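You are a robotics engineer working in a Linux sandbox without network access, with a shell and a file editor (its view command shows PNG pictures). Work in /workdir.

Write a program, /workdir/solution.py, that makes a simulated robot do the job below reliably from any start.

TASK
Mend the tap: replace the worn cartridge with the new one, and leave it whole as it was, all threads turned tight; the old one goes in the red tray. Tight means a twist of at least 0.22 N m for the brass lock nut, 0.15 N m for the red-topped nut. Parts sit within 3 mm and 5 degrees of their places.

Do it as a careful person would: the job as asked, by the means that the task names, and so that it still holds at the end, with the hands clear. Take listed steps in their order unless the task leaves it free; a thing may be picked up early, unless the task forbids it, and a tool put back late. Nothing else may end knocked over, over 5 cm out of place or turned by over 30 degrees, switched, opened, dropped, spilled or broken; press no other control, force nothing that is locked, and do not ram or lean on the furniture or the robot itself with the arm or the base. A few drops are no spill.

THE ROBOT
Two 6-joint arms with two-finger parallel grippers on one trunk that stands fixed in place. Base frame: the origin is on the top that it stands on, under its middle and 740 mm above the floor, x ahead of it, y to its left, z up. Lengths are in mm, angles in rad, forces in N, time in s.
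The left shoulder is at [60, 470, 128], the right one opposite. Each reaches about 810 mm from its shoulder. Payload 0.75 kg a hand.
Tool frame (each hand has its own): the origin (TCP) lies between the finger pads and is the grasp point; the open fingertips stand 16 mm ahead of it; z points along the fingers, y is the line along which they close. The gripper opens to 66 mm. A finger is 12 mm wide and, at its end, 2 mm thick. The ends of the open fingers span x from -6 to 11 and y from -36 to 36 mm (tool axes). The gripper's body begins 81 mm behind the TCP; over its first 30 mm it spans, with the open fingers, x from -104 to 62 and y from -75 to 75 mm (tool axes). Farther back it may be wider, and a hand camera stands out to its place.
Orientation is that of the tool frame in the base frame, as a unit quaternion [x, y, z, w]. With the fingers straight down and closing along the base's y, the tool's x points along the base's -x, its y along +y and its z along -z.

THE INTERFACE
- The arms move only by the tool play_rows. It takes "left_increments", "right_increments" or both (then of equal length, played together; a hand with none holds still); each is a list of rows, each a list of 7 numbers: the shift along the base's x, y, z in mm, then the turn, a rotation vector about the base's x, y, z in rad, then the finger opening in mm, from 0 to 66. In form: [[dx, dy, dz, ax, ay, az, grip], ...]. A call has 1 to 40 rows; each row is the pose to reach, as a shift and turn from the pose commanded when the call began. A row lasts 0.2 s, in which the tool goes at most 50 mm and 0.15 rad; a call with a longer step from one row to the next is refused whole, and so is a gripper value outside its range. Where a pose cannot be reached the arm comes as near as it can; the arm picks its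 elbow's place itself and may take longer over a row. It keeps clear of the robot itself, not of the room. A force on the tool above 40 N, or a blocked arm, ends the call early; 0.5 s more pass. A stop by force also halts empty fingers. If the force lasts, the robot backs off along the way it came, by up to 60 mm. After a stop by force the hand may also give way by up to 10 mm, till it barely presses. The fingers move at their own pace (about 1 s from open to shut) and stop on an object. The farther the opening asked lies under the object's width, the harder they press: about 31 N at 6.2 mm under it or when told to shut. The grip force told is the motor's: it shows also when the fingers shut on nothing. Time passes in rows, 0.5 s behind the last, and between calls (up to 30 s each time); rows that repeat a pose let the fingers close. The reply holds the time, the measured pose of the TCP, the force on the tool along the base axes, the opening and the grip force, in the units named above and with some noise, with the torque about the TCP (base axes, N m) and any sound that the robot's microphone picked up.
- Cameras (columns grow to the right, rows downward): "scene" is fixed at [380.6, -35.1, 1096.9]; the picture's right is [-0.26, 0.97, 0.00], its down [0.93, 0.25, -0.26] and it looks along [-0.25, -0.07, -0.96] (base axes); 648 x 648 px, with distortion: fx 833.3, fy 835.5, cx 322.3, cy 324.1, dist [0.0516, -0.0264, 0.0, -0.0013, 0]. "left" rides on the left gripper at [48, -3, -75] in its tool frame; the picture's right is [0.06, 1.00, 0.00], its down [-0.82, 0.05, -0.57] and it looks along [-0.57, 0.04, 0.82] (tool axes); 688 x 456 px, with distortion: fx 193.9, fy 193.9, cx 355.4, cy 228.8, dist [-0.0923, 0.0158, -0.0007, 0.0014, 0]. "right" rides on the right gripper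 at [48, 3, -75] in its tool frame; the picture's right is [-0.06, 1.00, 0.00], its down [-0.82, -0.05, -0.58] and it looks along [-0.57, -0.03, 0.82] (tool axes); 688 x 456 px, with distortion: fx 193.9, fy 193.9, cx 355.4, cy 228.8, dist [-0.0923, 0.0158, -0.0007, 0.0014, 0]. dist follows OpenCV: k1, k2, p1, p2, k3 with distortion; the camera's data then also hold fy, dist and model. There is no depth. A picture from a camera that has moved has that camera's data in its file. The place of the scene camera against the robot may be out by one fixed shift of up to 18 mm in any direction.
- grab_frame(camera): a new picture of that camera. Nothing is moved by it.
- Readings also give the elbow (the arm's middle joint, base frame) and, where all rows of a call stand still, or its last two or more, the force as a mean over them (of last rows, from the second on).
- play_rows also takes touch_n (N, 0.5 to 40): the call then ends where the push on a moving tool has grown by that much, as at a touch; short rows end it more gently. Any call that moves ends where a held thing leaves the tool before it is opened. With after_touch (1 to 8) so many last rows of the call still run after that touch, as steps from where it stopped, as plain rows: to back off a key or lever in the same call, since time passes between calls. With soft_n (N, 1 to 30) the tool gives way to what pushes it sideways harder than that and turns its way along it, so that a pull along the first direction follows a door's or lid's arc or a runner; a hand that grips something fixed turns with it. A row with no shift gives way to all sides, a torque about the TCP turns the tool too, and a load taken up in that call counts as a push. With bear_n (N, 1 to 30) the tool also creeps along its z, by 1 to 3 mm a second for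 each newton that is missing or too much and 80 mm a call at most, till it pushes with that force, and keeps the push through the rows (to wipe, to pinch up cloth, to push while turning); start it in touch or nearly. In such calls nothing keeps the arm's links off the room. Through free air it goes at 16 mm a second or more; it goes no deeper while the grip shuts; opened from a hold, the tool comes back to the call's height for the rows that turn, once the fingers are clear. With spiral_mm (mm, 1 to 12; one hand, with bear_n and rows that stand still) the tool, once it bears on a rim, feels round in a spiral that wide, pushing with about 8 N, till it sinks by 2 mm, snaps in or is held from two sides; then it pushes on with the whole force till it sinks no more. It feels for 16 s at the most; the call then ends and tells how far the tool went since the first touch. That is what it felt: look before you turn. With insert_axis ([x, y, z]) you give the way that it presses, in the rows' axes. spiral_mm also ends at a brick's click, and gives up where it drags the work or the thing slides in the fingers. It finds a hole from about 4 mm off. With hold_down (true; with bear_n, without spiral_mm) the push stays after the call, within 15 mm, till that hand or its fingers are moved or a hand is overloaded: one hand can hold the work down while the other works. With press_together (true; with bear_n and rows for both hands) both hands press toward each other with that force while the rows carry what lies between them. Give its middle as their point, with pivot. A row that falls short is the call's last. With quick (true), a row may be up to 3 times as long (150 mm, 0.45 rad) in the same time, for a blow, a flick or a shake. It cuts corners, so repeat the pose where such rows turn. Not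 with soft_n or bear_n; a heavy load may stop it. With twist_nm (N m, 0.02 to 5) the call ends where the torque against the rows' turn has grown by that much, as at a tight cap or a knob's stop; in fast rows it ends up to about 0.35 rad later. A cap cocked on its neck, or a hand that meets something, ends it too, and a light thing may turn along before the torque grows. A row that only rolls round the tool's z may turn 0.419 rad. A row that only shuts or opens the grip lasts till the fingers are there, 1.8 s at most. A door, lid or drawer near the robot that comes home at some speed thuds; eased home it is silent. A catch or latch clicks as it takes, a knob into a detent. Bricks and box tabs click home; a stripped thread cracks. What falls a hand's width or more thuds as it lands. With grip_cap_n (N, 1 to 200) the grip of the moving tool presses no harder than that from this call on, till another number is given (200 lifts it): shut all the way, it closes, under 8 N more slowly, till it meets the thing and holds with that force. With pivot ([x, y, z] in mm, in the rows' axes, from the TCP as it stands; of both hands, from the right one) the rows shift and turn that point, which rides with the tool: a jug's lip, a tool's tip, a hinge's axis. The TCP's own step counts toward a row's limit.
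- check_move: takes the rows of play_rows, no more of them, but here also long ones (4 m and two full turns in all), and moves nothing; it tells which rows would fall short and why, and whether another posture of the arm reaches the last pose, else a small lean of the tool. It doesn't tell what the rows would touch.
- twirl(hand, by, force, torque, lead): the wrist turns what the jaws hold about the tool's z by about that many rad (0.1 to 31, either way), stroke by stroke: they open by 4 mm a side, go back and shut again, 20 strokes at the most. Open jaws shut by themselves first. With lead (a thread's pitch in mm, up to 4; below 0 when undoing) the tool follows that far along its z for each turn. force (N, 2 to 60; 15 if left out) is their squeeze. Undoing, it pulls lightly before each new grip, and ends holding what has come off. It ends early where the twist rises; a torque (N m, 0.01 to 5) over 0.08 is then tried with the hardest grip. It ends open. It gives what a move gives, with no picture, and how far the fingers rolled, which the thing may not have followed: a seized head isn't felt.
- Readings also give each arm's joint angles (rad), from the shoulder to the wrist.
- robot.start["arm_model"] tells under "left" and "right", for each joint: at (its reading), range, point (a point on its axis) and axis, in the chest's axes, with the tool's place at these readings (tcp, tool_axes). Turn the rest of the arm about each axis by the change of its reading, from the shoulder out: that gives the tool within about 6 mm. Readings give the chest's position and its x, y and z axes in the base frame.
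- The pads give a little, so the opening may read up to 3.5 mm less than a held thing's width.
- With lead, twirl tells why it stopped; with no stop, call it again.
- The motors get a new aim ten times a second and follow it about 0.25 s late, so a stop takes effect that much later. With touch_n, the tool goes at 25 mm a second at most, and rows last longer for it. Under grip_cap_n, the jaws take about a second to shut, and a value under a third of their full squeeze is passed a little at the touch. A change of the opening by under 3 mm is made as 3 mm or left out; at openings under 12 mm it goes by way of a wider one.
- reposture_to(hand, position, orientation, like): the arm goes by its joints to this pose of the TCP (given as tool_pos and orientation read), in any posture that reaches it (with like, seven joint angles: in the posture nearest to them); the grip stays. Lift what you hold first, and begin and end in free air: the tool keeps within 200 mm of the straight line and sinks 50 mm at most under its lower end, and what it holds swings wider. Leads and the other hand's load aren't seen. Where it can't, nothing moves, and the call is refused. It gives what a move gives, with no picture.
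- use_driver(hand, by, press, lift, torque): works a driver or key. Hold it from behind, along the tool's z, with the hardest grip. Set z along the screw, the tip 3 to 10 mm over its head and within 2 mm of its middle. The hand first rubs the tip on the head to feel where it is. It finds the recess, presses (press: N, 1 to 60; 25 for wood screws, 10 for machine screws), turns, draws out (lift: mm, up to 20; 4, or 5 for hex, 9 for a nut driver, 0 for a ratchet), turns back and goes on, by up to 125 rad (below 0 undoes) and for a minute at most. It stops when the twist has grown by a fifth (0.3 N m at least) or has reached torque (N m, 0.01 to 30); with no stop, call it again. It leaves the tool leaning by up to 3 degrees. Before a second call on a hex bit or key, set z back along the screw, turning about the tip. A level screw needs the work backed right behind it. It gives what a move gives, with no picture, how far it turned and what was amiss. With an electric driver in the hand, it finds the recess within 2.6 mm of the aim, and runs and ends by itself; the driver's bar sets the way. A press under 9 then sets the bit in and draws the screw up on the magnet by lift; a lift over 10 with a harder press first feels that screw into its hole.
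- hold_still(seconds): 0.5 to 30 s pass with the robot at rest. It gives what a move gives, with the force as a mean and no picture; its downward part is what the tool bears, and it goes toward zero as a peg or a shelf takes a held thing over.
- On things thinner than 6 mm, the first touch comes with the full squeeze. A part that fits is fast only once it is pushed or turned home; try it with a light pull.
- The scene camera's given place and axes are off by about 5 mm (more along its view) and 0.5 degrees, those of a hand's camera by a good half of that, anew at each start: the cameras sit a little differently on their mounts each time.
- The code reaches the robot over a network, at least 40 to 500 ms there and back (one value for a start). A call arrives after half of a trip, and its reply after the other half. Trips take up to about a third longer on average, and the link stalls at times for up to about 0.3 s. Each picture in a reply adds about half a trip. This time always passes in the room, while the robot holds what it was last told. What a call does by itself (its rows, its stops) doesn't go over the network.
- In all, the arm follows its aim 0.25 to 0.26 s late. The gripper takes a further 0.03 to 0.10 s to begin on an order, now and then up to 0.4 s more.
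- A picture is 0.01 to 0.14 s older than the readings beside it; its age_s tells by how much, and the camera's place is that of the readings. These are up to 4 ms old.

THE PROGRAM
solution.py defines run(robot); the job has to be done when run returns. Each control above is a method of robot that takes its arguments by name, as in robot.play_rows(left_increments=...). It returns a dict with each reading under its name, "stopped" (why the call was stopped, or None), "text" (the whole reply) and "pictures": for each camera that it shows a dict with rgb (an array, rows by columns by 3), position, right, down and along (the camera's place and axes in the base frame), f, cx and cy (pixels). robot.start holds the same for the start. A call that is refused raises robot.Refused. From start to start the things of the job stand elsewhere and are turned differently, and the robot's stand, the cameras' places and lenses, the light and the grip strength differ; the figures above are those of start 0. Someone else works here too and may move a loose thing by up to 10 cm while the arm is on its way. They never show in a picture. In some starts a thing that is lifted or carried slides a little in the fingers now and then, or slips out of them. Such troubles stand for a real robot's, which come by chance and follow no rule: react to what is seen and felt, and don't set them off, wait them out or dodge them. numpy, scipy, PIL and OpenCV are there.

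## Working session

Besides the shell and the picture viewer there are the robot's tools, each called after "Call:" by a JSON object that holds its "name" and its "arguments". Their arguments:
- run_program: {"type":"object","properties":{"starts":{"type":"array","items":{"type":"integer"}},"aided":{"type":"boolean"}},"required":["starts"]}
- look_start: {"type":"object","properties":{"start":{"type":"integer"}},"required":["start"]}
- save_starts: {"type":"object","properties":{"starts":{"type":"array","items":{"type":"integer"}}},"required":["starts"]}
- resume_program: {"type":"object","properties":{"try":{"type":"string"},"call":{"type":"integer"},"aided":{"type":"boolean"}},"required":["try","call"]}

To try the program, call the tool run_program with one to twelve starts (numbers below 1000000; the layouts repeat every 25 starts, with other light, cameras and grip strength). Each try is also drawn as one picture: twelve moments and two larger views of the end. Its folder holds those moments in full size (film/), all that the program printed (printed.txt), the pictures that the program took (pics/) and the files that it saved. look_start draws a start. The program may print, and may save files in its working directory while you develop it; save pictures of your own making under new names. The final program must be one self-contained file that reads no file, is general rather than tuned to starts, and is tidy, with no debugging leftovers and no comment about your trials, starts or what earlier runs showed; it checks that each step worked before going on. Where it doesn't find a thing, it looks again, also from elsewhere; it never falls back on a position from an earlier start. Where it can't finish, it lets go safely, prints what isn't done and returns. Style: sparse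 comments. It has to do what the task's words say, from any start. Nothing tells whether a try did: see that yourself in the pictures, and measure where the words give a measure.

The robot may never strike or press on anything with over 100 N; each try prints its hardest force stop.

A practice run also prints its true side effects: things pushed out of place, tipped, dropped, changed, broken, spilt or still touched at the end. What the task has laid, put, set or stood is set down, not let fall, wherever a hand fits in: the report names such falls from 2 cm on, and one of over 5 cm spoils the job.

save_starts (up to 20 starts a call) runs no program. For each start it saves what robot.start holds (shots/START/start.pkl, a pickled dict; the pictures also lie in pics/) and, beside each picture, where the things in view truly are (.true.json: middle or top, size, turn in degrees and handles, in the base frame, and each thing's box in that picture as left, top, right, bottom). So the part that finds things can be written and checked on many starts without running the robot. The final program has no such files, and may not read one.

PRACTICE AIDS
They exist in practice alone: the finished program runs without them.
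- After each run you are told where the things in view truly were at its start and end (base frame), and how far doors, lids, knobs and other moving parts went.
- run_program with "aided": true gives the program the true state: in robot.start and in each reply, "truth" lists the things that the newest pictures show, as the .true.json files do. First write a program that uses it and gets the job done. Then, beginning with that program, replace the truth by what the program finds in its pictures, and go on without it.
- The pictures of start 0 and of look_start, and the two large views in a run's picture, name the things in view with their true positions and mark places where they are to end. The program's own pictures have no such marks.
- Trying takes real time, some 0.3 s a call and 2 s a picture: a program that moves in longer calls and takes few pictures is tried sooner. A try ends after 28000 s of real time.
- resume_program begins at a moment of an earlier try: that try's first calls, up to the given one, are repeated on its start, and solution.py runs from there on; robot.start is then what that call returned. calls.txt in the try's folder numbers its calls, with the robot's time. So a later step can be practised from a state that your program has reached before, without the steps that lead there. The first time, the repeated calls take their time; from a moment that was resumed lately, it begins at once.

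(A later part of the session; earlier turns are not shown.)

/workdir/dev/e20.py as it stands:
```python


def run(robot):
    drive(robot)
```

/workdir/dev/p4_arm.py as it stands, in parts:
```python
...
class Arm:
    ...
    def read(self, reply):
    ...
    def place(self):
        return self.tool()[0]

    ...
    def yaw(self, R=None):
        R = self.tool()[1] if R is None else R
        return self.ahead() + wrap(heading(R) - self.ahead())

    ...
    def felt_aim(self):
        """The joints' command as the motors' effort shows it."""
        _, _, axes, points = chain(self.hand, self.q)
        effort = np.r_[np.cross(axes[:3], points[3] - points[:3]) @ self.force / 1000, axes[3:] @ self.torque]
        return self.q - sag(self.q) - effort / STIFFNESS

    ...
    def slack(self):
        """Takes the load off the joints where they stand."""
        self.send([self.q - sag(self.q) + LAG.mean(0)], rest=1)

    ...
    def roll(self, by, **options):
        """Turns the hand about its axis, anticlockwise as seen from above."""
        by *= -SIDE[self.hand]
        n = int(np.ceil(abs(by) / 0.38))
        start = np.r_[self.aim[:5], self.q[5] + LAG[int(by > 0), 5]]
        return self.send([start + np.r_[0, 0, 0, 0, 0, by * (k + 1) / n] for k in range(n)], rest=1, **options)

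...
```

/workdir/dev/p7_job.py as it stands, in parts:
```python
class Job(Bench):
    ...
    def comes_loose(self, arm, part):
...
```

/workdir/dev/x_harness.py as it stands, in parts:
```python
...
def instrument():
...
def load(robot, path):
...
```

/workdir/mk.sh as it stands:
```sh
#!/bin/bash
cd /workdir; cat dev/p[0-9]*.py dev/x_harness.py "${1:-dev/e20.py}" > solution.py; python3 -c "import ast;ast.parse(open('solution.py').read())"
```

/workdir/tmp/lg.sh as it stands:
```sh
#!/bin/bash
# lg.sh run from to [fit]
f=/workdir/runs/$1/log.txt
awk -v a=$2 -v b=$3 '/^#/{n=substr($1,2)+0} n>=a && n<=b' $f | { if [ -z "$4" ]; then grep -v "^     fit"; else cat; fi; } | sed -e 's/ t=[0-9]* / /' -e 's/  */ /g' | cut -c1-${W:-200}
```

```bash
cd /workdir; W=170 tmp/lg.sh 033_start15 396 546 | sed -e 's/dev=.*\]//' -e 's/gf=[0-9]* //' | awk '{ if ($0 ~ /LOOK/) sub(/\[\(.*\(.new cartr/,"(new"); print substr($0,1,140)}' | head -150
```

```text
#397 r slack<release<recover p=[ -48.7 -162.5 153.8] tilt=[-0.2 0.1] yaw=0.78 open=0.0 F=[ 0.1 -2. -1.4] Mz=0.11  
#398 r fingers<release<recover p=[ -48.7 -163.3 153.9] tilt=[-0.1 -0.1] yaw=0.78 open=46.8 F=[-0.2 -2.3 -1.2] Mz=0.02  
#399 r move<rise<recover p=[ -48.4 -162.9 194.7] tilt=[-0.2 -0.3] yaw=0.78 open=46.8 F=[-0.3 -0. -4.8] Mz=-0.05  
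#400 r move<travel<look_from p=[ -0.4 -0.5 194. ] tilt=[-0.1 -0. ] yaw=-0.01 open=65.5 F=[ -1.9 -13. -4.8] Mz=0.09  
#401 LOOK lost look_from<recover<drive [('new cartr', [113.0, -258.0, 16.0], 63.0, 90), ('cross han', [70.0, -168.0, 14.0], 72.0, 0), ('bras
 on tap new cartridge [-0.3 -0.4 79.8] yaw 0.00 share 0.49 like 0.05
#402 r move<travel<look_from p=[ -0.2 0.1 200.7] tilt=[-0.1 -0.1] yaw=-0.02 open=65.5 F=[ -1.1 -13.9 -5.2] Mz=0.04  
#403 r move<travel<look_from p=[ -48. -161.2 201.8] tilt=[-0.1 0.3] yaw=-0.01 open=65.5 F=[1.6 8.4 3.5] Mz=0.09  
#404 LOOK lost look_from<recover<drive [('new cartr', [113.0, -258.0, 16.0], 63.0, 90), ('cross han', [70.0, -168.0, 14.0], 72.0, 0), ('bras
 see new cartridge 0.75 [ -24.3 -247.3 -0.1] tilt 1.57 turn -0.47
==== 5 fit new cartridge
#405 r move<travel<pick p=[ 21.8 -270.3 205.1] tilt=[0.3 0.4] yaw=-0.47 open=46.8 F=[1.8 4.5 2.7] Mz=0.12  
#406 r move<travel<pick p=[ 21.5 -269.3 191. ] tilt=[-0.1 -0.2] yaw=-0.47 open=46.8 F=[1.1 0.9 3.8] Mz=-0.09  
#407 r move<pick<fetch p=[ 21.2 -270.7 186.9] tilt=[-31.2 15.7] yaw=-0.47 open=46.8 F=[0.2 2. 3.3] Mz=-0.12  
#408 r move<pick<fetch p=[ 19.9 -271.4 74.9] tilt=[-31.4 15.8] yaw=-0.46 open=46.8 F=[0.4 1.6 3.2] Mz=0.00  
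#409 LOOK fit new cartridge pick<fetch<fit [('new cartr', [113.0, -258.0, 16.0], 63.0, 90), ('cross han', [70.0, -168.0, 14.0], 72.0, 0), ('
 see new cartridge 0.88 [ -27. -248.9 0. ] tilt 1.57 turn -0.47
#410 r move<pick<fetch p=[ -19.7 -253.6 56.7] tilt=[-31.5 16. ] yaw=-0.47 open=46.8 F=[2.2 0.3 3. ] Mz=0.17  
#411 r settle<move<pick p=[ -20.5 -252.8 54.8] tilt=[-31.3 16. ] yaw=-0.48 open=46.8 F=[ 2.5 -0.2 3.1] Mz=0.10  
#412 r lower<pick<fetch p=[ -20.4 -252.5 47.5] tilt=[-31.3 15.9] yaw=-0.47 open=46.8 F=[0.7 2.7 4. ] Mz=0.03  
#413 r lower<pick<fetch p=[ -20.1 -252.9 40.5] tilt=[-31.3 15.8] yaw=-0.47 open=46.8 F=[0.6 1.6 4.7] Mz=0.06  
#414 r lower<pick<fetch p=[ -20.7 -253.4 33.4] tilt=[-31.2 15.8] yaw=-0.47 open=46.8 F=[1.2 2.2 3.9] Mz=0.04  
#415 r lower<pick<fetch p=[ -20.2 -252.9 27.8] tilt=[-31.2 15.8] yaw=-0.47 open=46.8 F=[1.7 1.7 4.1] Mz=0.01  
#416 r lower<pick<fetch p=[ -19.8 -252.9 22.2] tilt=[-31.2 15.7] yaw=-0.47 open=46.8 F=[0.9 1.7 4.2] Mz=0.00  
#417 r fingers<grip<pick p=[ -20.3 -253.1 20.9] tilt=[-31.4 15.8] yaw=-0.47 open=30.4 F=[1.5 2.7 2.9] Mz=0.02  
#418 r move<rise<pick p=[ 18.2 -271.1 75.6] tilt=[-31. 16.] yaw=-0.47 open=30.4 F=[-1.8 0.5 -6.3] Mz=-0.01  
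#419 r move<rise<pick p=[ 19.2 -272.6 196.6] tilt=[-30.9 16.2] yaw=-0.48 open=30.4 F=[-0.7 0. -5.9] Mz=0.04  
#420 r move<rise<pick p=[ 17.7 -270.5 195.2] tilt=[-0.4 -0. ] yaw=-0.48 open=30.4 F=[-0.4 -5.4 -5.5] Mz=0.14  
#421 r move<travel<look_from p=[-107.5 -120.9 195.7] tilt=[ 0. -0.6] yaw=0.20 open=30.4 F=[ 1.8 -8.4 -4.8] Mz=-0.09  
#422 r move<travel<look_from p=[-107.4 -122.9 173.7] tilt=[ 0. -0.1] yaw=0.20 open=30.4 F=[-1.2 2.7 2.6] Mz=-0.07  
#423 LOOK fit new cartridge look_from<set_aside<fetch [('new cartr', [25.0, -119.0, 178.0], 142.0, 56), ('cross han', [70.0, -168.0, 14.0], 
#424 r move<travel<approach p=[-106.8 -125.1 188.6] tilt=[ 0. -0.2] yaw=0.20 open=30.4 F=[-0.8 -0.6 -5.5] Mz=-0.09  
#425 r move<travel<approach p=[-196.6 -143.8 187.9] tilt=[ 0.2 -0.2] yaw=0.24 open=30.4 F=[ 3.9 -7.7 -4.7] Mz=0.13  
#426 r move<approach<set_aside p=[-195.6 -144.4 185.9] tilt=[40.3 9.9] yaw=0.25 open=30.4 F=[0.3 0.9 2.2] Mz=0.12  
#427 r move<approach<set_aside p=[-196.9 -144.1 90.2] tilt=[40.5 10. ] yaw=0.25 open=30.4 F=[-1.4 1.2 2.7] Mz=-0.05  
#428 r move<approach<set_aside p=[-144.2 -131.4 41.8] tilt=[40.8 10.3] yaw=0.25 open=30.4 F=[-1.9 1. 3.3] Mz=-0.11  
#429 r lower<set_down<set_aside p=[-145. -131.4 37.7] tilt=[40.5 10.3] yaw=0.25 open=30.4 F=[-0.5 1.8 3.1] Mz=0.09  
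#430 r lower<set_down<set_aside p=[-145.3 -131.6 33.8] tilt=[40.6 10.1] yaw=0.25 open=30.4 F=[ 5.5 -5. 2.2] Mz=-0.06  
#431 r lower<set_down<set_aside p=[-145.3 -131.7 31. ] tilt=[40.7 10.8] yaw=0.25 open=30.4 F=[-1.4 2.4 6.1] Mz=0.00  
#432 r lower<set_down<set_aside p=[-145.3 -131.2 30.7] tilt=[41. 10.7] yaw=0.25 open=30.4 F=[ 2.7 -8.2 8.8] Mz=-0.07  
#433 r slack<set_down<set_aside p=[-145.3 -131.2 31. ] tilt=[41. 10.6] yaw=0.25 open=30.4 F=[ 0.8 0.2 -1. ] Mz=0.11  
#434 r slack<release<set_down p=[-145.3 -131.2 31. ] tilt=[41. 10.6] yaw=0.25 open=30.4 F=[-0.4 1.3 0.1] Mz=0.12  
#435 r fingers<release<set_down p=[-145.2 -131.4 31.2] tilt=[41.1 10.6] yaw=0.25 open=46.4 F=[ 2. -1.3 0.4] Mz=0.11  
#436 r move<rise<set_down p=[-196. -143.3 78. ] tilt=[41.2 10.7] yaw=0.25 open=46.4 F=[ 1.1 -0.3 -5.4] Mz=0.07  
#437 r move<rise<set_down p=[-197.2 -143.5 194.4] tilt=[41.2 10.6] yaw=0.25 open=46.4 F=[ 1. -0.2 -5.2] Mz=0.02  
#438 r move<rise<set_down p=[-195.3 -143.9 196.8] tilt=[0.5 0.3] yaw=0.26 open=46.4 F=[-4.6 8.4 2.7] Mz=-0.11  
#439 LOOK fit new cartridge set_down<set_aside<fetch [('new cartr', [-27.0, -129.0, 44.0], 161.0, 0), ('cross han', [70.0, -168.0, 14.0], 72
 see new cartridge 0.80 [-141.7 -128.5 0. ] tilt 0.00 turn 0.25
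#440 r move<travel<pick p=[-139.8 -127.8 197.2] tilt=[-0. 0.1] yaw=-1.00 open=46.4 F=[-0.1 -2.3 -1.5] Mz=0.11  
#441 r move<travel<pick p=[-142.4 -129.5 123.3] tilt=[-0.1 0.2] yaw=-1.01 open=46.4 F=[1.1 1.9 3.3] Mz=0.12  
#442 LOOK fit new cartridge pick<fetch<fit [('new cartr', [-27.0, -129.0, 44.0], 161.0, 0), ('cross han', [70.0, -168.0, 14.0], 72.0, 0), ('
 see new cartridge 0.77 [-142.3 -130.3 0.1] tilt 0.00 turn 0.25
#443 r move<pick<fetch p=[-141.9 -130. 109.2] tilt=[0.3 0. ] yaw=0.60 open=46.4 F=[-0.5 2.2 3.1] Mz=-0.10  
#444 r settle<move<pick p=[-141.4 -131. 112.1] tilt=[0.3 0.1] yaw=0.59 open=46.4 F=[ 0.4 -0.4 -5.3] Mz=0.09  
#445 r lower<pick<fetch p=[-142.1 -130.2 98. ] tilt=[0.1 0.2] yaw=0.59 open=46.4 F=[-1. 0.4 3.9] Mz=-0.09  
#446 r lower<pick<fetch p=[-142.5 -129.5 82.8] tilt=[-0. 0.2] yaw=0.59 open=46.4 F=[-1.3 0.4 3.6] Mz=-0.08  
#447 r lower<pick<fetch p=[-142.5 -129. 68.1] tilt=[-0.1 0.3] yaw=0.59 open=46.4 F=[-1.9 0.6 3.1] Mz=-0.07  
#448 r lower<pick<fetch p=[-141.4 -129.2 53.8] tilt=[-0. 0.2] yaw=0.59 open=46.4 F=[-0.7 0.6 3.6] Mz=-0.08  
#449 r lower<pick<fetch p=[-142. -129.7 39.1] tilt=[-0. -0.1] yaw=0.60 open=46.4 F=[0.9 1.8 2.4] Mz=-0.02  
#450 r fingers<grip<pick p=[-142.4 -129.8 38.9] tilt=[-0.2 0. ] yaw=0.60 open=30.4 F=[0.1 1.7 4.5] Mz=-0.07  
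#451 r move<travel<put_on p=[-142.3 -128.1 155. ] tilt=[ 0. -0.2] yaw=0.60 open=30.4 F=[ 0.7 -0.1 -5.4] Mz=0.02  
#452 r move<travel<put_on p=[ 17.4 -65.6 153.9] tilt=[0.3 0.2] yaw=0.31 open=30.4 F=[ -2.6 -10.4 -3.7] Mz=-0.09  
#453 r move<travel<put_on p=[ 0.1 -1.8 153.1] tilt=[-0.3 -0.1] yaw=-0.00 open=30.4 F=[ -1.2 -12. -3.5] Mz=0.11  
#454 LOOK fit new cartridge put_on<fit<carry_out [('new cartr', [115.0, -1.0, 160.0], 126.0, 0), ('cross han', [70.0, -168.0, 14.0], 72.0, 0
#455 r lower<put_on<fit p=[ 0.7 -0.1 149.1] tilt=[-0.1 0.2] yaw=-0.01 open=30.4 F=[0.6 2. 3.4] Mz=0.08  
#456 r lower<put_on<fit p=[ 0.6 -0.7 144.2] tilt=[-0.1 0.1] yaw=-0.01 open=30.4 F=[ 0.1 -0.2 2.5] Mz=-0.06  
#457 r lower<put_on<fit p=[ 0.4 -0.6 140.4] tilt=[-0.1 0.2] yaw=-0.00 open=30.4 F=[0.3 1.4 2.9] Mz=-0.04  
#458 r lower<put_on<fit p=[ 0.3 0. 136.6] tilt=[-0.1 0.2] yaw=-0.00 open=30.4 F=[1.4 0.6 3.5] Mz=-0.07  
#459 r lower<put_on<fit p=[ 0.3 -0.4 132.5] tilt=[-0.1 0.2] yaw=-0.00 open=30.4 F=[0.4 1.6 2.3] Mz=-0.07  
#460 r lower<put_on<fit p=[ 0.4 -0.5 131.2] tilt=[-0.1 0.2] yaw=-0.00 open=30.4 F=[0.8 1.2 3. ] Mz=-0.06  
#461 r lower<put_on<fit p=[ 0.1 -1. 127.6] tilt=[-0.1 0.2] yaw=-0.01 open=30.4 F=[1. 2.2 3.9] Mz=-0.06  
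#462 r lower<put_on<fit p=[ -0. -0.7 124.4] tilt=[-0.1 0.3] yaw=-0.00 open=30.4 F=[1.4 1.9 3.6] Mz=0.02  
#463 r lower<put_on<fit p=[ 0.1 -0.1 117.6] tilt=[-0.1 0.1] yaw=-0.00 open=30.4 F=[1.4 0.6 3.7] Mz=0.07  
#464 r lower<put_on<fit p=[ -0. -0.2 115.4] tilt=[0.1 0.2] yaw=-0.00 open=30.4 F=[0. 1.4 4.4] Mz=0.08  
#465 r lower<put_on<fit p=[ -0. -0. 113.7] tilt=[-0.1 0.2] yaw=-0.00 open=30.4 F=[0.2 4.8 9. ] Mz=-0.11  
#466 r slack<release<fit p=[ -0.3 -1.2 114.1] tilt=[-0.1 -0.1] yaw=-0.00 open=30.4 F=[-1. -7.5 -3.7] Mz=0.05  
#467 r fingers<release<fit p=[ -0.1 -0. 114.2] tilt=[-0.1 0.2] yaw=-0.00 open=46.4 F=[ 0.6 1.3 -0.6] Mz=0.08  
#468 r move<fit<carry_out p=[ -0.4 -0.3 189.6] tilt=[-0.2 -0.1] yaw=-0.00 open=46.4 F=[-1.4 -6.9 -4.8] Mz=-0.03  
#469 LOOK fit new cartridge fit<carry_out<drive [('new cartr', [115.0, 0.0, 120.0], 126.0, 0), ('cross han', [70.0, -168.0, 14.0], 72.0, 0),
 on tap new cartridge [-1.5 -0. 79. ] yaw 0.00 share 0.69 like 0.83
#470 r slack<release<recover p=[ 0.5 0. 189.5] tilt=[-0.1 -0.1] yaw=-0.00 open=46.4 F=[0.8 5.7 1.7] Mz=0.03  
#471 r fingers<release<recover p=[ 0.5 -0.1 189.6] tilt=[-0.1 -0.1] yaw=-0.00 open=46.4 F=[1.2 5.5 1.4] Mz=0.04  
#472 r move<rise<recover p=[ 0.5 -0.3 195.6] tilt=[-0.1 -0.1] yaw=-0.00 open=46.4 F=[ -1.6 -13. -5.2] Mz=0.03  
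#473 r move<travel<look_from p=[ 0.5 0.6 193.4] tilt=[0. 0.1] yaw=-0.01 open=65.9 F=[ 2.4 10.7 3.2] Mz=0.08  
#474 LOOK fit new cartridge look_from<recover<carry_out [('new cartr', [115.0, 0.0, 120.0], 126.0, 0), ('cross han', [70.0, -168.0, 14.0], 7
 on tap new cartridge [-0.3 0.1 76.3] yaw -0.00 share 0.61 like 0.83
#475 r move<travel<take_off p=[ 0.2 -1.1 193.5] tilt=[-0.1 -0.4] yaw=-0.01 open=47.2 F=[1.2 5.8 0.6] Mz=-0.06  
#476 r move<travel<take_off p=[ -0.2 0.1 143. ] tilt=[-0.1 -0. ] yaw=0.00 open=47.2 F=[0.6 2. 3.7] Mz=-0.09  
#477 LOOK fit new cartridge take_off<fetch<fit [('new cartr', [115.0, 0.0, 120.0], 126.0, 0), ('cross han', [70.0, -168.0, 14.0], 72.0, 0), 
 on tap new cartridge [-1. -0.5 76.7] yaw 0.00 share 0.65 like 0.88
#478 r move<take_off<fetch p=[ -0.3 0.4 141.3] tilt=[-0.1 -0. ] yaw=-0.00 open=47.2 F=[ 1.9 11.2 1. ] Mz=0.08  
#479 r settle<move<take_off p=[ -0.3 -0.2 143.7] tilt=[ 0. -0.1] yaw=-0.00 open=47.2 F=[ 0.5 2. -3.4] Mz=0.02  
#480 r lower<take_off<fetch p=[ -0.3 -1.2 135.5] tilt=[ 0.2 -0.1] yaw=-0.00 open=47.2 F=[0.7 4.4 3.4] Mz=-0.12  
#481 r lower<take_off<fetch p=[ -0.2 -0.7 130.3] tilt=[0.2 0.1] yaw=-0.00 open=47.2 F=[0. 3.4 3.2] Mz=-0.04  
#482 r lower<take_off<fetch p=[ 0. -0.6 123.6] tilt=[0.2 0.1] yaw=-0.00 open=47.2 F=[0.5 0.9 4.3] Mz=0.02  
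#483 r lower<take_off<fetch p=[ -0.2 -0. 116.3] tilt=[ 0.2 -0. ] yaw=-0.00 open=47.2 F=[0.8 0.8 3. ] Mz=0.04  
#484 r fingers<grip<take_off p=[ -0.1 0.1 116. ] tilt=[ 0.2 -0. ] yaw=-0.00 open=30.4 F=[0.2 0.6 5. ] Mz=0.02  
#485 r comes_loose<take_off<fetch p=[ 0.4 -0.3 122. ] tilt=[ 0.2 -0. ] yaw=-0.00 open=30.4 F=[ 0.5 2.3 -4.4] Mz=0.00  
#486 r move<take_off<fetch p=[ 0.6 -1.1 140.5] tilt=[ 0.2 -0.2] yaw=-0.00 open=30.4 F=[-0.2 -0.3 -5.4] Mz=-0.05  
#487 r move<travel<put_on p=[ 0.7 -2.5 153.5] tilt=[ 0.2 -0.2] yaw=-0.00 open=30.4 F=[-0.8 0.5 -5.8] Mz=-0.08  
#488 r move<travel<put_on p=[ -0.1 -1. 156. ] tilt=[-0.1 -0. ] yaw=-0.00 open=30.4 F=[ -1.1 -12.2 -4. ] Mz=-0.08  
#489 LOOK fit new cartridge put_on<fit<carry_out [('new cartr', [114.0, -1.0, 160.0], 126.0, 0), ('cross han', [70.0, -168.0, 14.0], 72.0, 0
#490 r lower<put_on<fit p=[ -1.1 0.9 150.8] tilt=[-0.1 -0. ] yaw=0.00 open=30.4 F=[0.1 2.1 3. ] Mz=-0.13  
#491 r lower<put_on<fit p=[ -1.3 0.3 146.4] tilt=[-0.1 -0.1] yaw=-0.00 open=30.4 F=[0. 2.9 3.8] Mz=0.14  
#492 r lower<put_on<fit p=[ -1.2 1.2 141.6] tilt=[-0.1 -0. ] yaw=-0.00 open=30.4 F=[0.3 2.4 3.8] Mz=-0.10  
#493 r lower<put_on<fit p=[ -1.1 0.4 136.1] tilt=[-0.1 -0. ] yaw=-0.00 open=30.4 F=[ 1. 13.1 0.9] Mz=-0.06  
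#494 r lower<put_on<fit p=[ -0.9 0.2 133.6] tilt=[-0.1 -0. ] yaw=-0.00 open=30.4 F=[ 0.7 2.5 -0.6] Mz=-0.10  
#495 r lower<put_on<fit p=[ -0.8 0.9 129.3] tilt=[-0.1 -0. ] yaw=-0.00 open=30.4 F=[0.1 3.8 6.4] Mz=-0.11  
#496 r lower<put_on<fit p=[ -0.6 0.8 129.1] tilt=[-0.1 -0. ] yaw=-0.00 open=30.4 F=[-0.2 0.7 9.3] Mz=-0.04  
#497 r move<put_on<fit p=[ 0.1 2.9 144.3] tilt=[-0.1 -0.1] yaw=-0.00 open=30.4 F=[ 0.1 1.1 -3.8] Mz=0.09  
#498 LOOK fit new cartridge put_on<fit<carry_out [('new cartr', [115.0, 3.0, 148.0], 126.0, 0), ('cross han', [70.0, -168.0, 14.0], 72.0, 0)
#499 r settle<put_on<fit p=[ 0.7 0.5 140. ] tilt=[ 0.2 -0.5] yaw=-0.00 open=30.4 F=[ 1.7 14.9 1.4] Mz=-0.02  
#500 r settle<put_on<fit p=[ -0.7 -1.4 139.8] tilt=[-0.2 -0.8] yaw=-0.00 open=30.4 F=[ 1. 10.7 -1.2] Mz=-0.08  
#501 r settle<put_on<fit p=[ 0.2 0.7 141.9] tilt=[-0.1 -0. ] yaw=-0.00 open=30.4 F=[-0.7 2.9 -4.1] Mz=-0.09  
#502 r lower<put_on<fit p=[ 0.6 -0.1 138.4] tilt=[-0.1 -0. ] yaw=-0.00 open=30.4 F=[0.1 7. 0.2] Mz=0.02  
#503 r lower<put_on<fit p=[ 0.8 -1.3 133.8] tilt=[ 0.1 -0. ] yaw=-0.00 open=30.4 F=[1. 2.4 3.6] Mz=0.09  
#504 r lower<put_on<fit p=[ 0.9 -0.9 131.1] tilt=[ 0.1 -0. ] yaw=-0.00 open=30.4 F=[1.7 2.1 3.1] Mz=0.15  
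#505 r lower<put_on<fit p=[ 0.8 -0.5 125.6] tilt=[ 0.1 -0. ] yaw=-0.00 open=30.4 F=[1.1 1.9 3.7] Mz=0.15  
#506 r lower<put_on<fit p=[ 0.6 0. 119.7] tilt=[ 0.1 -0. ] yaw=-0.00 open=30.4 F=[0.7 1.5 4.4] Mz=0.08  
#507 r lower<put_on<fit p=[ 0.4 0. 117.5] tilt=[ 0.1 -0. ] yaw=-0.00 open=30.4 F=[1.3 2.3 2.6] Mz=0.10  
#508 r lower<put_on<fit p=[ 0.4 0.2 116. ] tilt=[ 0.1 -0. ] yaw=-0.00 open=30.4 F=[-0.6 2. 8.4] Mz=-0.14  
#509 r slack<release<fit p=[ 0.5 0.1 116. ] tilt=[ 0.1 -0. ] yaw=0.00 open=30.4 F=[-0.4 5.1 -0.3] Mz=-0.11  
#510 r fingers<release<fit p=[ 0.5 -0.1 116.1] tilt=[ 0.1 -0.1] yaw=0.00 open=46.4 F=[-0. -0.7 0.2] Mz=0.03  
#511 r move<fit<carry_out p=[ 1.1 -0.8 187.2] tilt=[-0.1 -0.6] yaw=0.00 open=46.4 F=[-1.1 -2.8 -4.4] Mz=-0.05  
#512 LOOK fit new cartridge fit<carry_out<drive [('new cartr', [115.0, 0.0, 120.0], 126.0, 0), ('cross han', [70.0, -168.0, 14.0], 72.0, 0),
 on tap new cartridge [-0.8 -0. 78.6] yaw 0.00 share 0.64 like 0.83
#513 r slack<release<recover p=[ 1.1 -1.1 187.4] tilt=[-0.1 -0.7] yaw=0.00 open=46.4 F=[-0.1 4.6 0.9] Mz=0.00  
#514 r fingers<release<recover p=[ 1.1 -1.1 187.4] tilt=[-0.1 -0.7] yaw=0.00 open=46.4 F=[0.5 3.4 1.2] Mz=0.01  
#515 r move<rise<recover p=[ 0.9 -1.5 192.6] tilt=[-0.1 -0.8] yaw=0.00 open=46.4 F=[ -2. -11.1 -5. ] Mz=-0.03  
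#516 r move<travel<look_from p=[ 1.2 -0.6 192.6] tilt=[-0.1 -0.5] yaw=0.00 open=46.4 F=[ 2.1 14. 3.6] Mz=0.05  
#517 r move<travel<look_from p=[ -0.2 1.5 196.6] tilt=[0. 0.1] yaw=-0.00 open=65.9 F=[ 0.8 -0.7 -3.6] Mz=0.09  
#518 LOOK fit new cartridge look_from<recover<carry_out [('new cartr', [115.0, 0.0, 120.0], 126.0, 0), ('cross han', [70.0, -168.0, 14.0], 7
 on tap new cartridge [-0.8 0.3 78.5] yaw -0.00 share 0.75 like 0.88
#519 r move<travel<take_off p=[ -0.8 0.2 196. ] tilt=[-0.1 0.1] yaw=-0.00 open=47.2 F=[ 0.7 11.3 2.4] Mz=-0.03  
#520 r move<travel<take_off p=[ -0.1 -1.6 143. ] tilt=[0.2 0.2] yaw=-0.00 open=47.2 F=[-0.1 1.8 3.4] Mz=-0.02  
#521 LOOK fit new cartridge take_off<fetch<fit [('new cartr', [115.0, 0.0, 120.0], 126.0, 0), ('cross han', [70.0, -168.0, 14.0], 72.0, 0), 
 on tap new cartridge [-0.8 -0.1 76.9] yaw 0.00 share 0.69 like 0.88
#522 r move<take_off<fetch p=[ 0.3 -1.2 143.3] tilt=[-0.2 -0. ] yaw=-0.00 open=47.2 F=[ -2.4 -12.4 -3.2] Mz=-0.09  
#523 r settle<move<take_off p=[ 0.6 -0.4 143.4] tilt=[0.2 0.1] yaw=-0.01 open=47.2 F=[-0.1 -8.5 -1.3] Mz=0.10  
#524 r lower<take_off<fetch p=[ -0.4 -0.2 135.5] tilt=[-0.1 0.2] yaw=-0.00 open=47.2 F=[0.9 2.4 3.3] Mz=-0.13  
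#525 r lower<take_off<fetch p=[ -0.3 1.5 127.9] tilt=[-0.1 0.2] yaw=-0.00 open=47.2 F=[0.3 2.4 3.8] Mz=0.07  
#526 r lower<take_off<fetch p=[ 0.7 0.3 118.3] tilt=[-0.1 0.2] yaw=-0.01 open=47.2 F=[-0.1 3.9 3.4] Mz=-0.02  
#527 r fingers<grip<take_off p=[ 0.7 -0.1 118.2] tilt=[-0.2 0.1] yaw=-0.01 open=30.4 F=[-0.4 -0.3 3.8] Mz=0.12  
#528 r comes_loose<take_off<fetch p=[ 1.2 0. 125.2] tilt=[-0.2 -0.1] yaw=-0.01 open=30.4 F=[-0.9 -0.6 -5.8] Mz=0.03  
#529 r move<take_off<fetch p=[ 1. -0.2 141.8] tilt=[-0.2 -0.2] yaw=-0.01 open=30.4 F=[ 0.8 -0. -6. ] Mz=0.07  
#530 r move<travel<put_on p=[ 1.4 1. 154.3] tilt=[-0.2 -0.2] yaw=-0.01 open=30.4 F=[ 0.4 -0.3 -5.6] Mz=0.02  
#531 r move<travel<put_on p=[ 2.1 0.6 155.2] tilt=[ 0.1 -0.1] yaw=0.00 open=30.4 F=[ 1.8 9.8 -0.2] Mz=-0.01  
#532 LOOK fit new cartridge put_on<fit<carry_out [('new cartr', [116.0, 1.0, 157.0], 126.0, 0), ('cross han', [70.0, -168.0, 14.0], 72.0, 0)
#533 r lower<put_on<fit p=[ 1. -0.2 152.3] tilt=[-0.2 -0.2] yaw=0.00 open=30.4 F=[1.8 9.1 0.2] Mz=0.13  
#534 r lower<put_on<fit p=[ 0.5 -0.4 147.9] tilt=[ 0. -0.2] yaw=-0.00 open=30.4 F=[ 2.7 10.7 2. ] Mz=0.11  
```

```bash
cd /workdir; W=150 tmp/lg.sh 031_start9 205 246 | sed -e 's/dev=[^]]*\]//' -e 's/gf=[0-9]* //' | awk '{ if ($0 ~ /LOOK/) print substr($0,1,60); else print substr($0,1,150)}'; grep -h "LOOK" runs/031_start9/log.txt | awk '$1=="#221" || $1=="#218" || $1=="#220" || $1=="#224"|| $1=="#223"' | grep -o "brass loc[^)]*" 
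```

```text
#205 r move<travel<look_from p=[ 0.8 -0.4 203.6] tilt=[-0.1 0. ] yaw=-0.00 open=66.0 F=[ -1.8 -12.8 -4.8] Mz=0.12  
#206 r move<travel<look_from p=[ 0.7 -0.1 193.1] tilt=[-0.1 0. ] yaw=0.00 open=66.0 F=[ 1.5 10.5 2.3] Mz=-0.10  
#207 LOOK strip lock nut look_from<recover<carry_out [('new 
 on tap lock nut [-0.4 -0.1 86. ] yaw 0.00 share 0.83 like 1.01
#208 r move<travel<take_off p=[ -1.6 1.1 192.9] tilt=[0.3 0.3] yaw=0.00 open=63.0 F=[ 0.1 -3.1 -1. ] Mz=0.10  
#209 r move<travel<take_off p=[ -1.3 -1.2 137.4] tilt=[-0.1 0.2] yaw=0.00 open=63.0 F=[-0.3 1.5 3. ] Mz=-0.10  
#210 LOOK strip lock nut take_off<fetch<strip [('new cartr',
 on tap lock nut [-0. -0. 85.3] yaw -0.00 share 0.79 like 1.01
#211 r move<take_off<fetch p=[ -0.6 -0.2 138. ] tilt=[-0.1 0. ] yaw=0.00 open=63.0 F=[ -2.5 -12. -2.7] Mz=-0.13  
#212 r lower<take_off<fetch p=[ 0.7 0.4 130.9] tilt=[-0.1 0.2] yaw=0.00 open=63.0 F=[-0.1 1.8 3.6] Mz=-0.13  
#213 r lower<take_off<fetch p=[ 0.6 0.1 123.8] tilt=[-0.1 0.3] yaw=0.00 open=63.0 F=[0.6 1. 4.4] Mz=0.09  
#214 r lower<take_off<fetch p=[ 0.5 -0.1 116.3] tilt=[-0.1 0.3] yaw=0.00 open=63.0 F=[0.3 1.7 3.9] Mz=0.09  
#215 r fingers<grip<take_off p=[ 0.5 0.7 115.5] tilt=[0.2 0.4] yaw=0.00 open=46.9 F=[0.9 2.4 4.4] Mz=0.08  
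#216 r roll<unscrew<take_off p=[ 3.1 -16.6 114.1] tilt=[-0. -3.6] yaw=1.77 open=37.0 F=[ -2.3 -22.3 12.7] Mz=-0.72  
#217 r slack<release<recover p=[ 3.5 -17.7 114.3] tilt=[ 0.1 -3.8] yaw=1.77 open=36.1 F=[-1. -3.1 -1.6] Mz=-0.08  
#218 r fingers<release<recover p=[ 3.8 -16.5 114.1] tilt=[ 0.2 -3.5] yaw=1.77 open=61.9 F=[-0.2 -1. -1.4] Mz=-0.03  
#219 r move<rise<recover p=[ 4.1 -16.6 195.6] tilt=[ 0.2 -3.8] yaw=1.78 open=61.9 F=[-1.9 -9.3 -4.7] Mz=-0.12  
#220 r move<travel<look_from p=[ -1. 0.3 193.8] tilt=[-0.1 -0.3] yaw=0.00 open=66.0 F=[1.7 7.2 0.2] Mz=0.10  
#221 LOOK strip lock nut look_from<recover<carry_out [('new 
 on tap lock nut [-0.6 -0. 86. ] yaw 0.00 share 0.84 like 1.01
#222 r move<travel<take_off p=[ 0.2 0.3 192.9] tilt=[-0.1 -0.2] yaw=0.00 open=63.0 F=[ 1.2 14.9 3.6] Mz=-0.12  
#223 r move<travel<take_off p=[ -0.6 0.5 139.8] tilt=[0.3 0.3] yaw=0.01 open=63.0 F=[0.6 1.6 3.1] Mz=-0.01  
#224 LOOK strip lock nut take_off<fetch<strip [('new cartr',
 on tap lock nut [ 0. -0.1 85.5] yaw 0.00 share 0.80 like 1.01
#225 r move<take_off<fetch p=[ -0.1 -0.5 139.7] tilt=[-0.1 -0.1] yaw=-0.00 open=63.0 F=[ -1.6 -12. -2.6] Mz=0.13  
#226 r lower<take_off<fetch p=[ -0. -0.5 131. ] tilt=[0.1 0.3] yaw=0.00 open=63.0 F=[0. 2. 3.6] Mz=-0.05  
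#227 r lower<take_off<fetch p=[ -0.2 -0.8 121.9] tilt=[-0.1 0.2] yaw=0.00 open=63.0 F=[0.3 1.5 3.8] Mz=-0.05  
#228 r lower<take_off<fetch p=[ -0.2 -0.2 114.3] tilt=[0.1 0.3] yaw=0.00 open=63.0 F=[1.4 2.2 3.2] Mz=0.04  
#229 r fingers<grip<take_off p=[ 0.1 0.5 112.7] tilt=[0.2 0.3] yaw=0.00 open=46.9 F=[0.2 0.2 1.4] Mz=-0.01  
#230 r roll<unscrew<take_off p=[ 2.4 -14.7 109.9] tilt=[-0.2 -3.2] yaw=1.76 open=40.2 F=[ -3.1 -23.8 8.4] Mz=-1.05  
#231 r slack<release<recover p=[ 2.5 -15. 110. ] tilt=[-0. -3.3] yaw=1.76 open=40.0 F=[ 0.3 -1. 1.5] Mz=0.07  
#232 r fingers<release<recover p=[ 3.1 -14.5 110. ] tilt=[ 0.1 -3.1] yaw=1.76 open=61.9 F=[ 0.3 -0.2 0.2] Mz=0.03  
#233 r move<rise<recover p=[ 3.1 -14.9 195.4] tilt=[ 0.1 -3. ] yaw=1.76 open=61.9 F=[ -1.7 -12.1 -4.6] Mz=-0.16  
#234 r move<travel<look_from p=[ 0.7 0.7 192.6] tilt=[ 0. -0.1] yaw=-0.00 open=66.0 F=[ 2.6 14.9 3.7] Mz=0.10  
#235 LOOK strip lock nut look_from<recover<carry_out [('new 
 on tap lock nut [-0.5 -0.1 86.1] yaw -0.00 share 0.83 like 1.01
#236 r move<travel<take_off p=[ 0. 0.4 190.8] tilt=[0.2 0.2] yaw=0.00 open=63.0 F=[ 2.3 15.3 3.7] Mz=-0.07  
#237 r move<travel<take_off p=[ -1. 1.8 139.2] tilt=[-0.2 0. ] yaw=0.00 open=63.0 F=[-0.3 1.8 3.3] Mz=-0.07  
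#238 LOOK strip lock nut take_off<fetch<strip [('new cartr',
 on tap lock nut [-0.3 0. 85.4] yaw -0.00 share 0.78 like 1.01
#239 r move<take_off<fetch p=[ 1. -0.1 136.9] tilt=[ 0.2 -0.3] yaw=0.00 open=63.0 F=[ 1.2 13.2 1.3] Mz=-0.05  
#240 r settle<move<take_off p=[ -1. -1.2 137.6] tilt=[-0.1 -0.3] yaw=0.01 open=63.0 F=[ 2.1 13.4 0.8] Mz=-0.06  
#241 r settle<move<take_off p=[ 0.2 -0.9 139.1] tilt=[-0.1 -0.1] yaw=0.00 open=63.0 F=[-0.5 -0.4 -4.4] Mz=0.05  
#242 r lower<take_off<fetch p=[ -0.4 -1.3 131.3] tilt=[0. 0.2] yaw=-0.00 open=63.0 F=[0.2 1.2 3.9] Mz=0.04  
#243 r lower<take_off<fetch p=[ 0.5 -1.5 122.9] tilt=[0.1 0.2] yaw=0.00 open=63.0 F=[-0.5 2.4 2.6] Mz=-0.07  
#244 r lower<take_off<fetch p=[ -1. -0.4 116.1] tilt=[0. 0.3] yaw=0.00 open=63.0 F=[0.5 1.2 3.6] Mz=0.12  
#245 r fingers<grip<take_off p=[ -1.7 0.5 114.8] tilt=[0. 0.4] yaw=-0.00 open=46.9 F=[0.7 1. 3. ] Mz=0.08  
#246 r roll<unscrew<take_off p=[ 2.6 -15.2 110.9] tilt=[-0.2 -3.1] yaw=1.77 open=40.0 F=[ -2.7 -23. 6.5] Mz=-0.90  
brass loc', [115.0, 0.0, 100.0], 30.0, 0
brass loc', [115.0, 0.0, 100.0], 30.0, 0
```

```bash
cd /workdir; cat > dev/e23.py <<'E'


def run(robot):
    instrument()
    job = load(robot, '/workdir/runs/031_start9/s3.pkl'); job.robot.n = 215
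    arm, part = job.arms[0], job.lock
    arm.read(robot.start); arm.aim = arm.felt_aim(); arm.grip = 0
    def show(tag): print(tag, arm.place().round(1), 'yaw %.2f open %.1f' % (arm.yaw(), arm.opening), arm.force.round(1), arm.torque[2], arm.reply['stopped'])
    show('start')
    print('loose', job.comes_loose(arm, part)); show('pulled')
    arm.slack(); show('slack')
    arm.roll(0.5, twist_nm=0.3); show('acw')
    arm.roll(-1.2, twist_nm=0.3); show('cw')
    for k in range(4):
        arm.roll(0.6, twist_nm=0.4); show('acw')
    print('loose', job.comes_loose(arm, part)); show('pulled')
E
./mk.sh dev/e23.py
```

```text
(no output)
```

Call:
{"name": "resume_program", "arguments": {"try": "031_start9", "call": 215, "aided": true}}

```text
start 9: the program ran to its end; ended at 385 s after 9 calls; force stops 0; side effects: tap nut is still touched; picture: runs/034_start9/film.png
truly, at the start (base frame, mm): new cartridge middle [175.0, -191.0, 44.0], turned 30.0 degrees; cross handle middle [115.0, 0.0, 138.0], turned 90.0 degrees; gold dome cover middle [115.0, 0.0, 99.0], turned 90.0 degrees; red-topped nut top [-135.0, 0.0, 0.0], turned 90.0 degrees; scrap tray top [145.0, 185.0, 4.0], turned 77.0 degrees; red tray middle [145.0, 185.0, 15.0], turned 77.0 degrees
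truly, at the end (base frame, mm): new cartridge middle [175.0, -191.0, 44.0], turned 30.0 degrees; cross handle middle [223.0, -120.0, 14.0], turned 63.0 degrees; brass lock nut middle [117.0, -4.0, 115.0], turned 123.0 degrees; gold dome cover middle [59.0, -150.0, 20.0], turned 96.0 degrees; red-topped nut top [-135.0, 0.0, 0.0], turned 90.0 degrees; worn cartridge middle [115.0, 0.0, 120.0], turned 86.0 degrees; scrap tray top [145.0, 185.0, 4.0], turned 77.0 degrees; red tray middle [145.0, 185.0, 15.0], turned 77.0 degrees; tap leaflet middle [-227.0, 87.0, 133.0], turned 102.0 degrees
start [  0.4   0.7 115.5] yaw 0.00 open 46.9 [1.  2.4 4.3] 0.04 None
loose True
pulled [ -0.    0.3 123.3] yaw 0.00 open 46.9 [ 1.   2.6 -4.4] 0.11 None
slack [ -0.9  -0.  123.5] yaw -0.00 open 46.9 [ 0.5  2.3 -1.9] 0.07 None
acw [ -0.3  -0.6 123.5] yaw 0.49 open 46.9 [ 0.5  1.9 -1.3] -0.14 None
cw [ -0.7  -0.1 123.6] yaw -0.72 open 46.9 [-1.  -0.7 -2.6] 0.13 None
acw [ -1.2  -0.7 123.9] yaw -0.12 open 46.9 [-0.1 -5.1 -3.1] -0.06 None
acw [ -0.5  -1.  123.9] yaw 0.47 open 46.9 [-0.5 -5.4 -3.1] -0.12 None
acw [  0.5  -1.  124. ] yaw 1.07 open 46.9 [-0.8 -6.  -2.2] -0.15 None
acw [  0.6  -1.  124.1] yaw 1.66 open 46.9 [ 0.8 -1.1 -1.4] -0.09 None
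loose True
pulled [  1.4  -1.8 130.5] yaw 1.66 open 46.9 [ 0.1  0.  -5.7] 0.06 None
```

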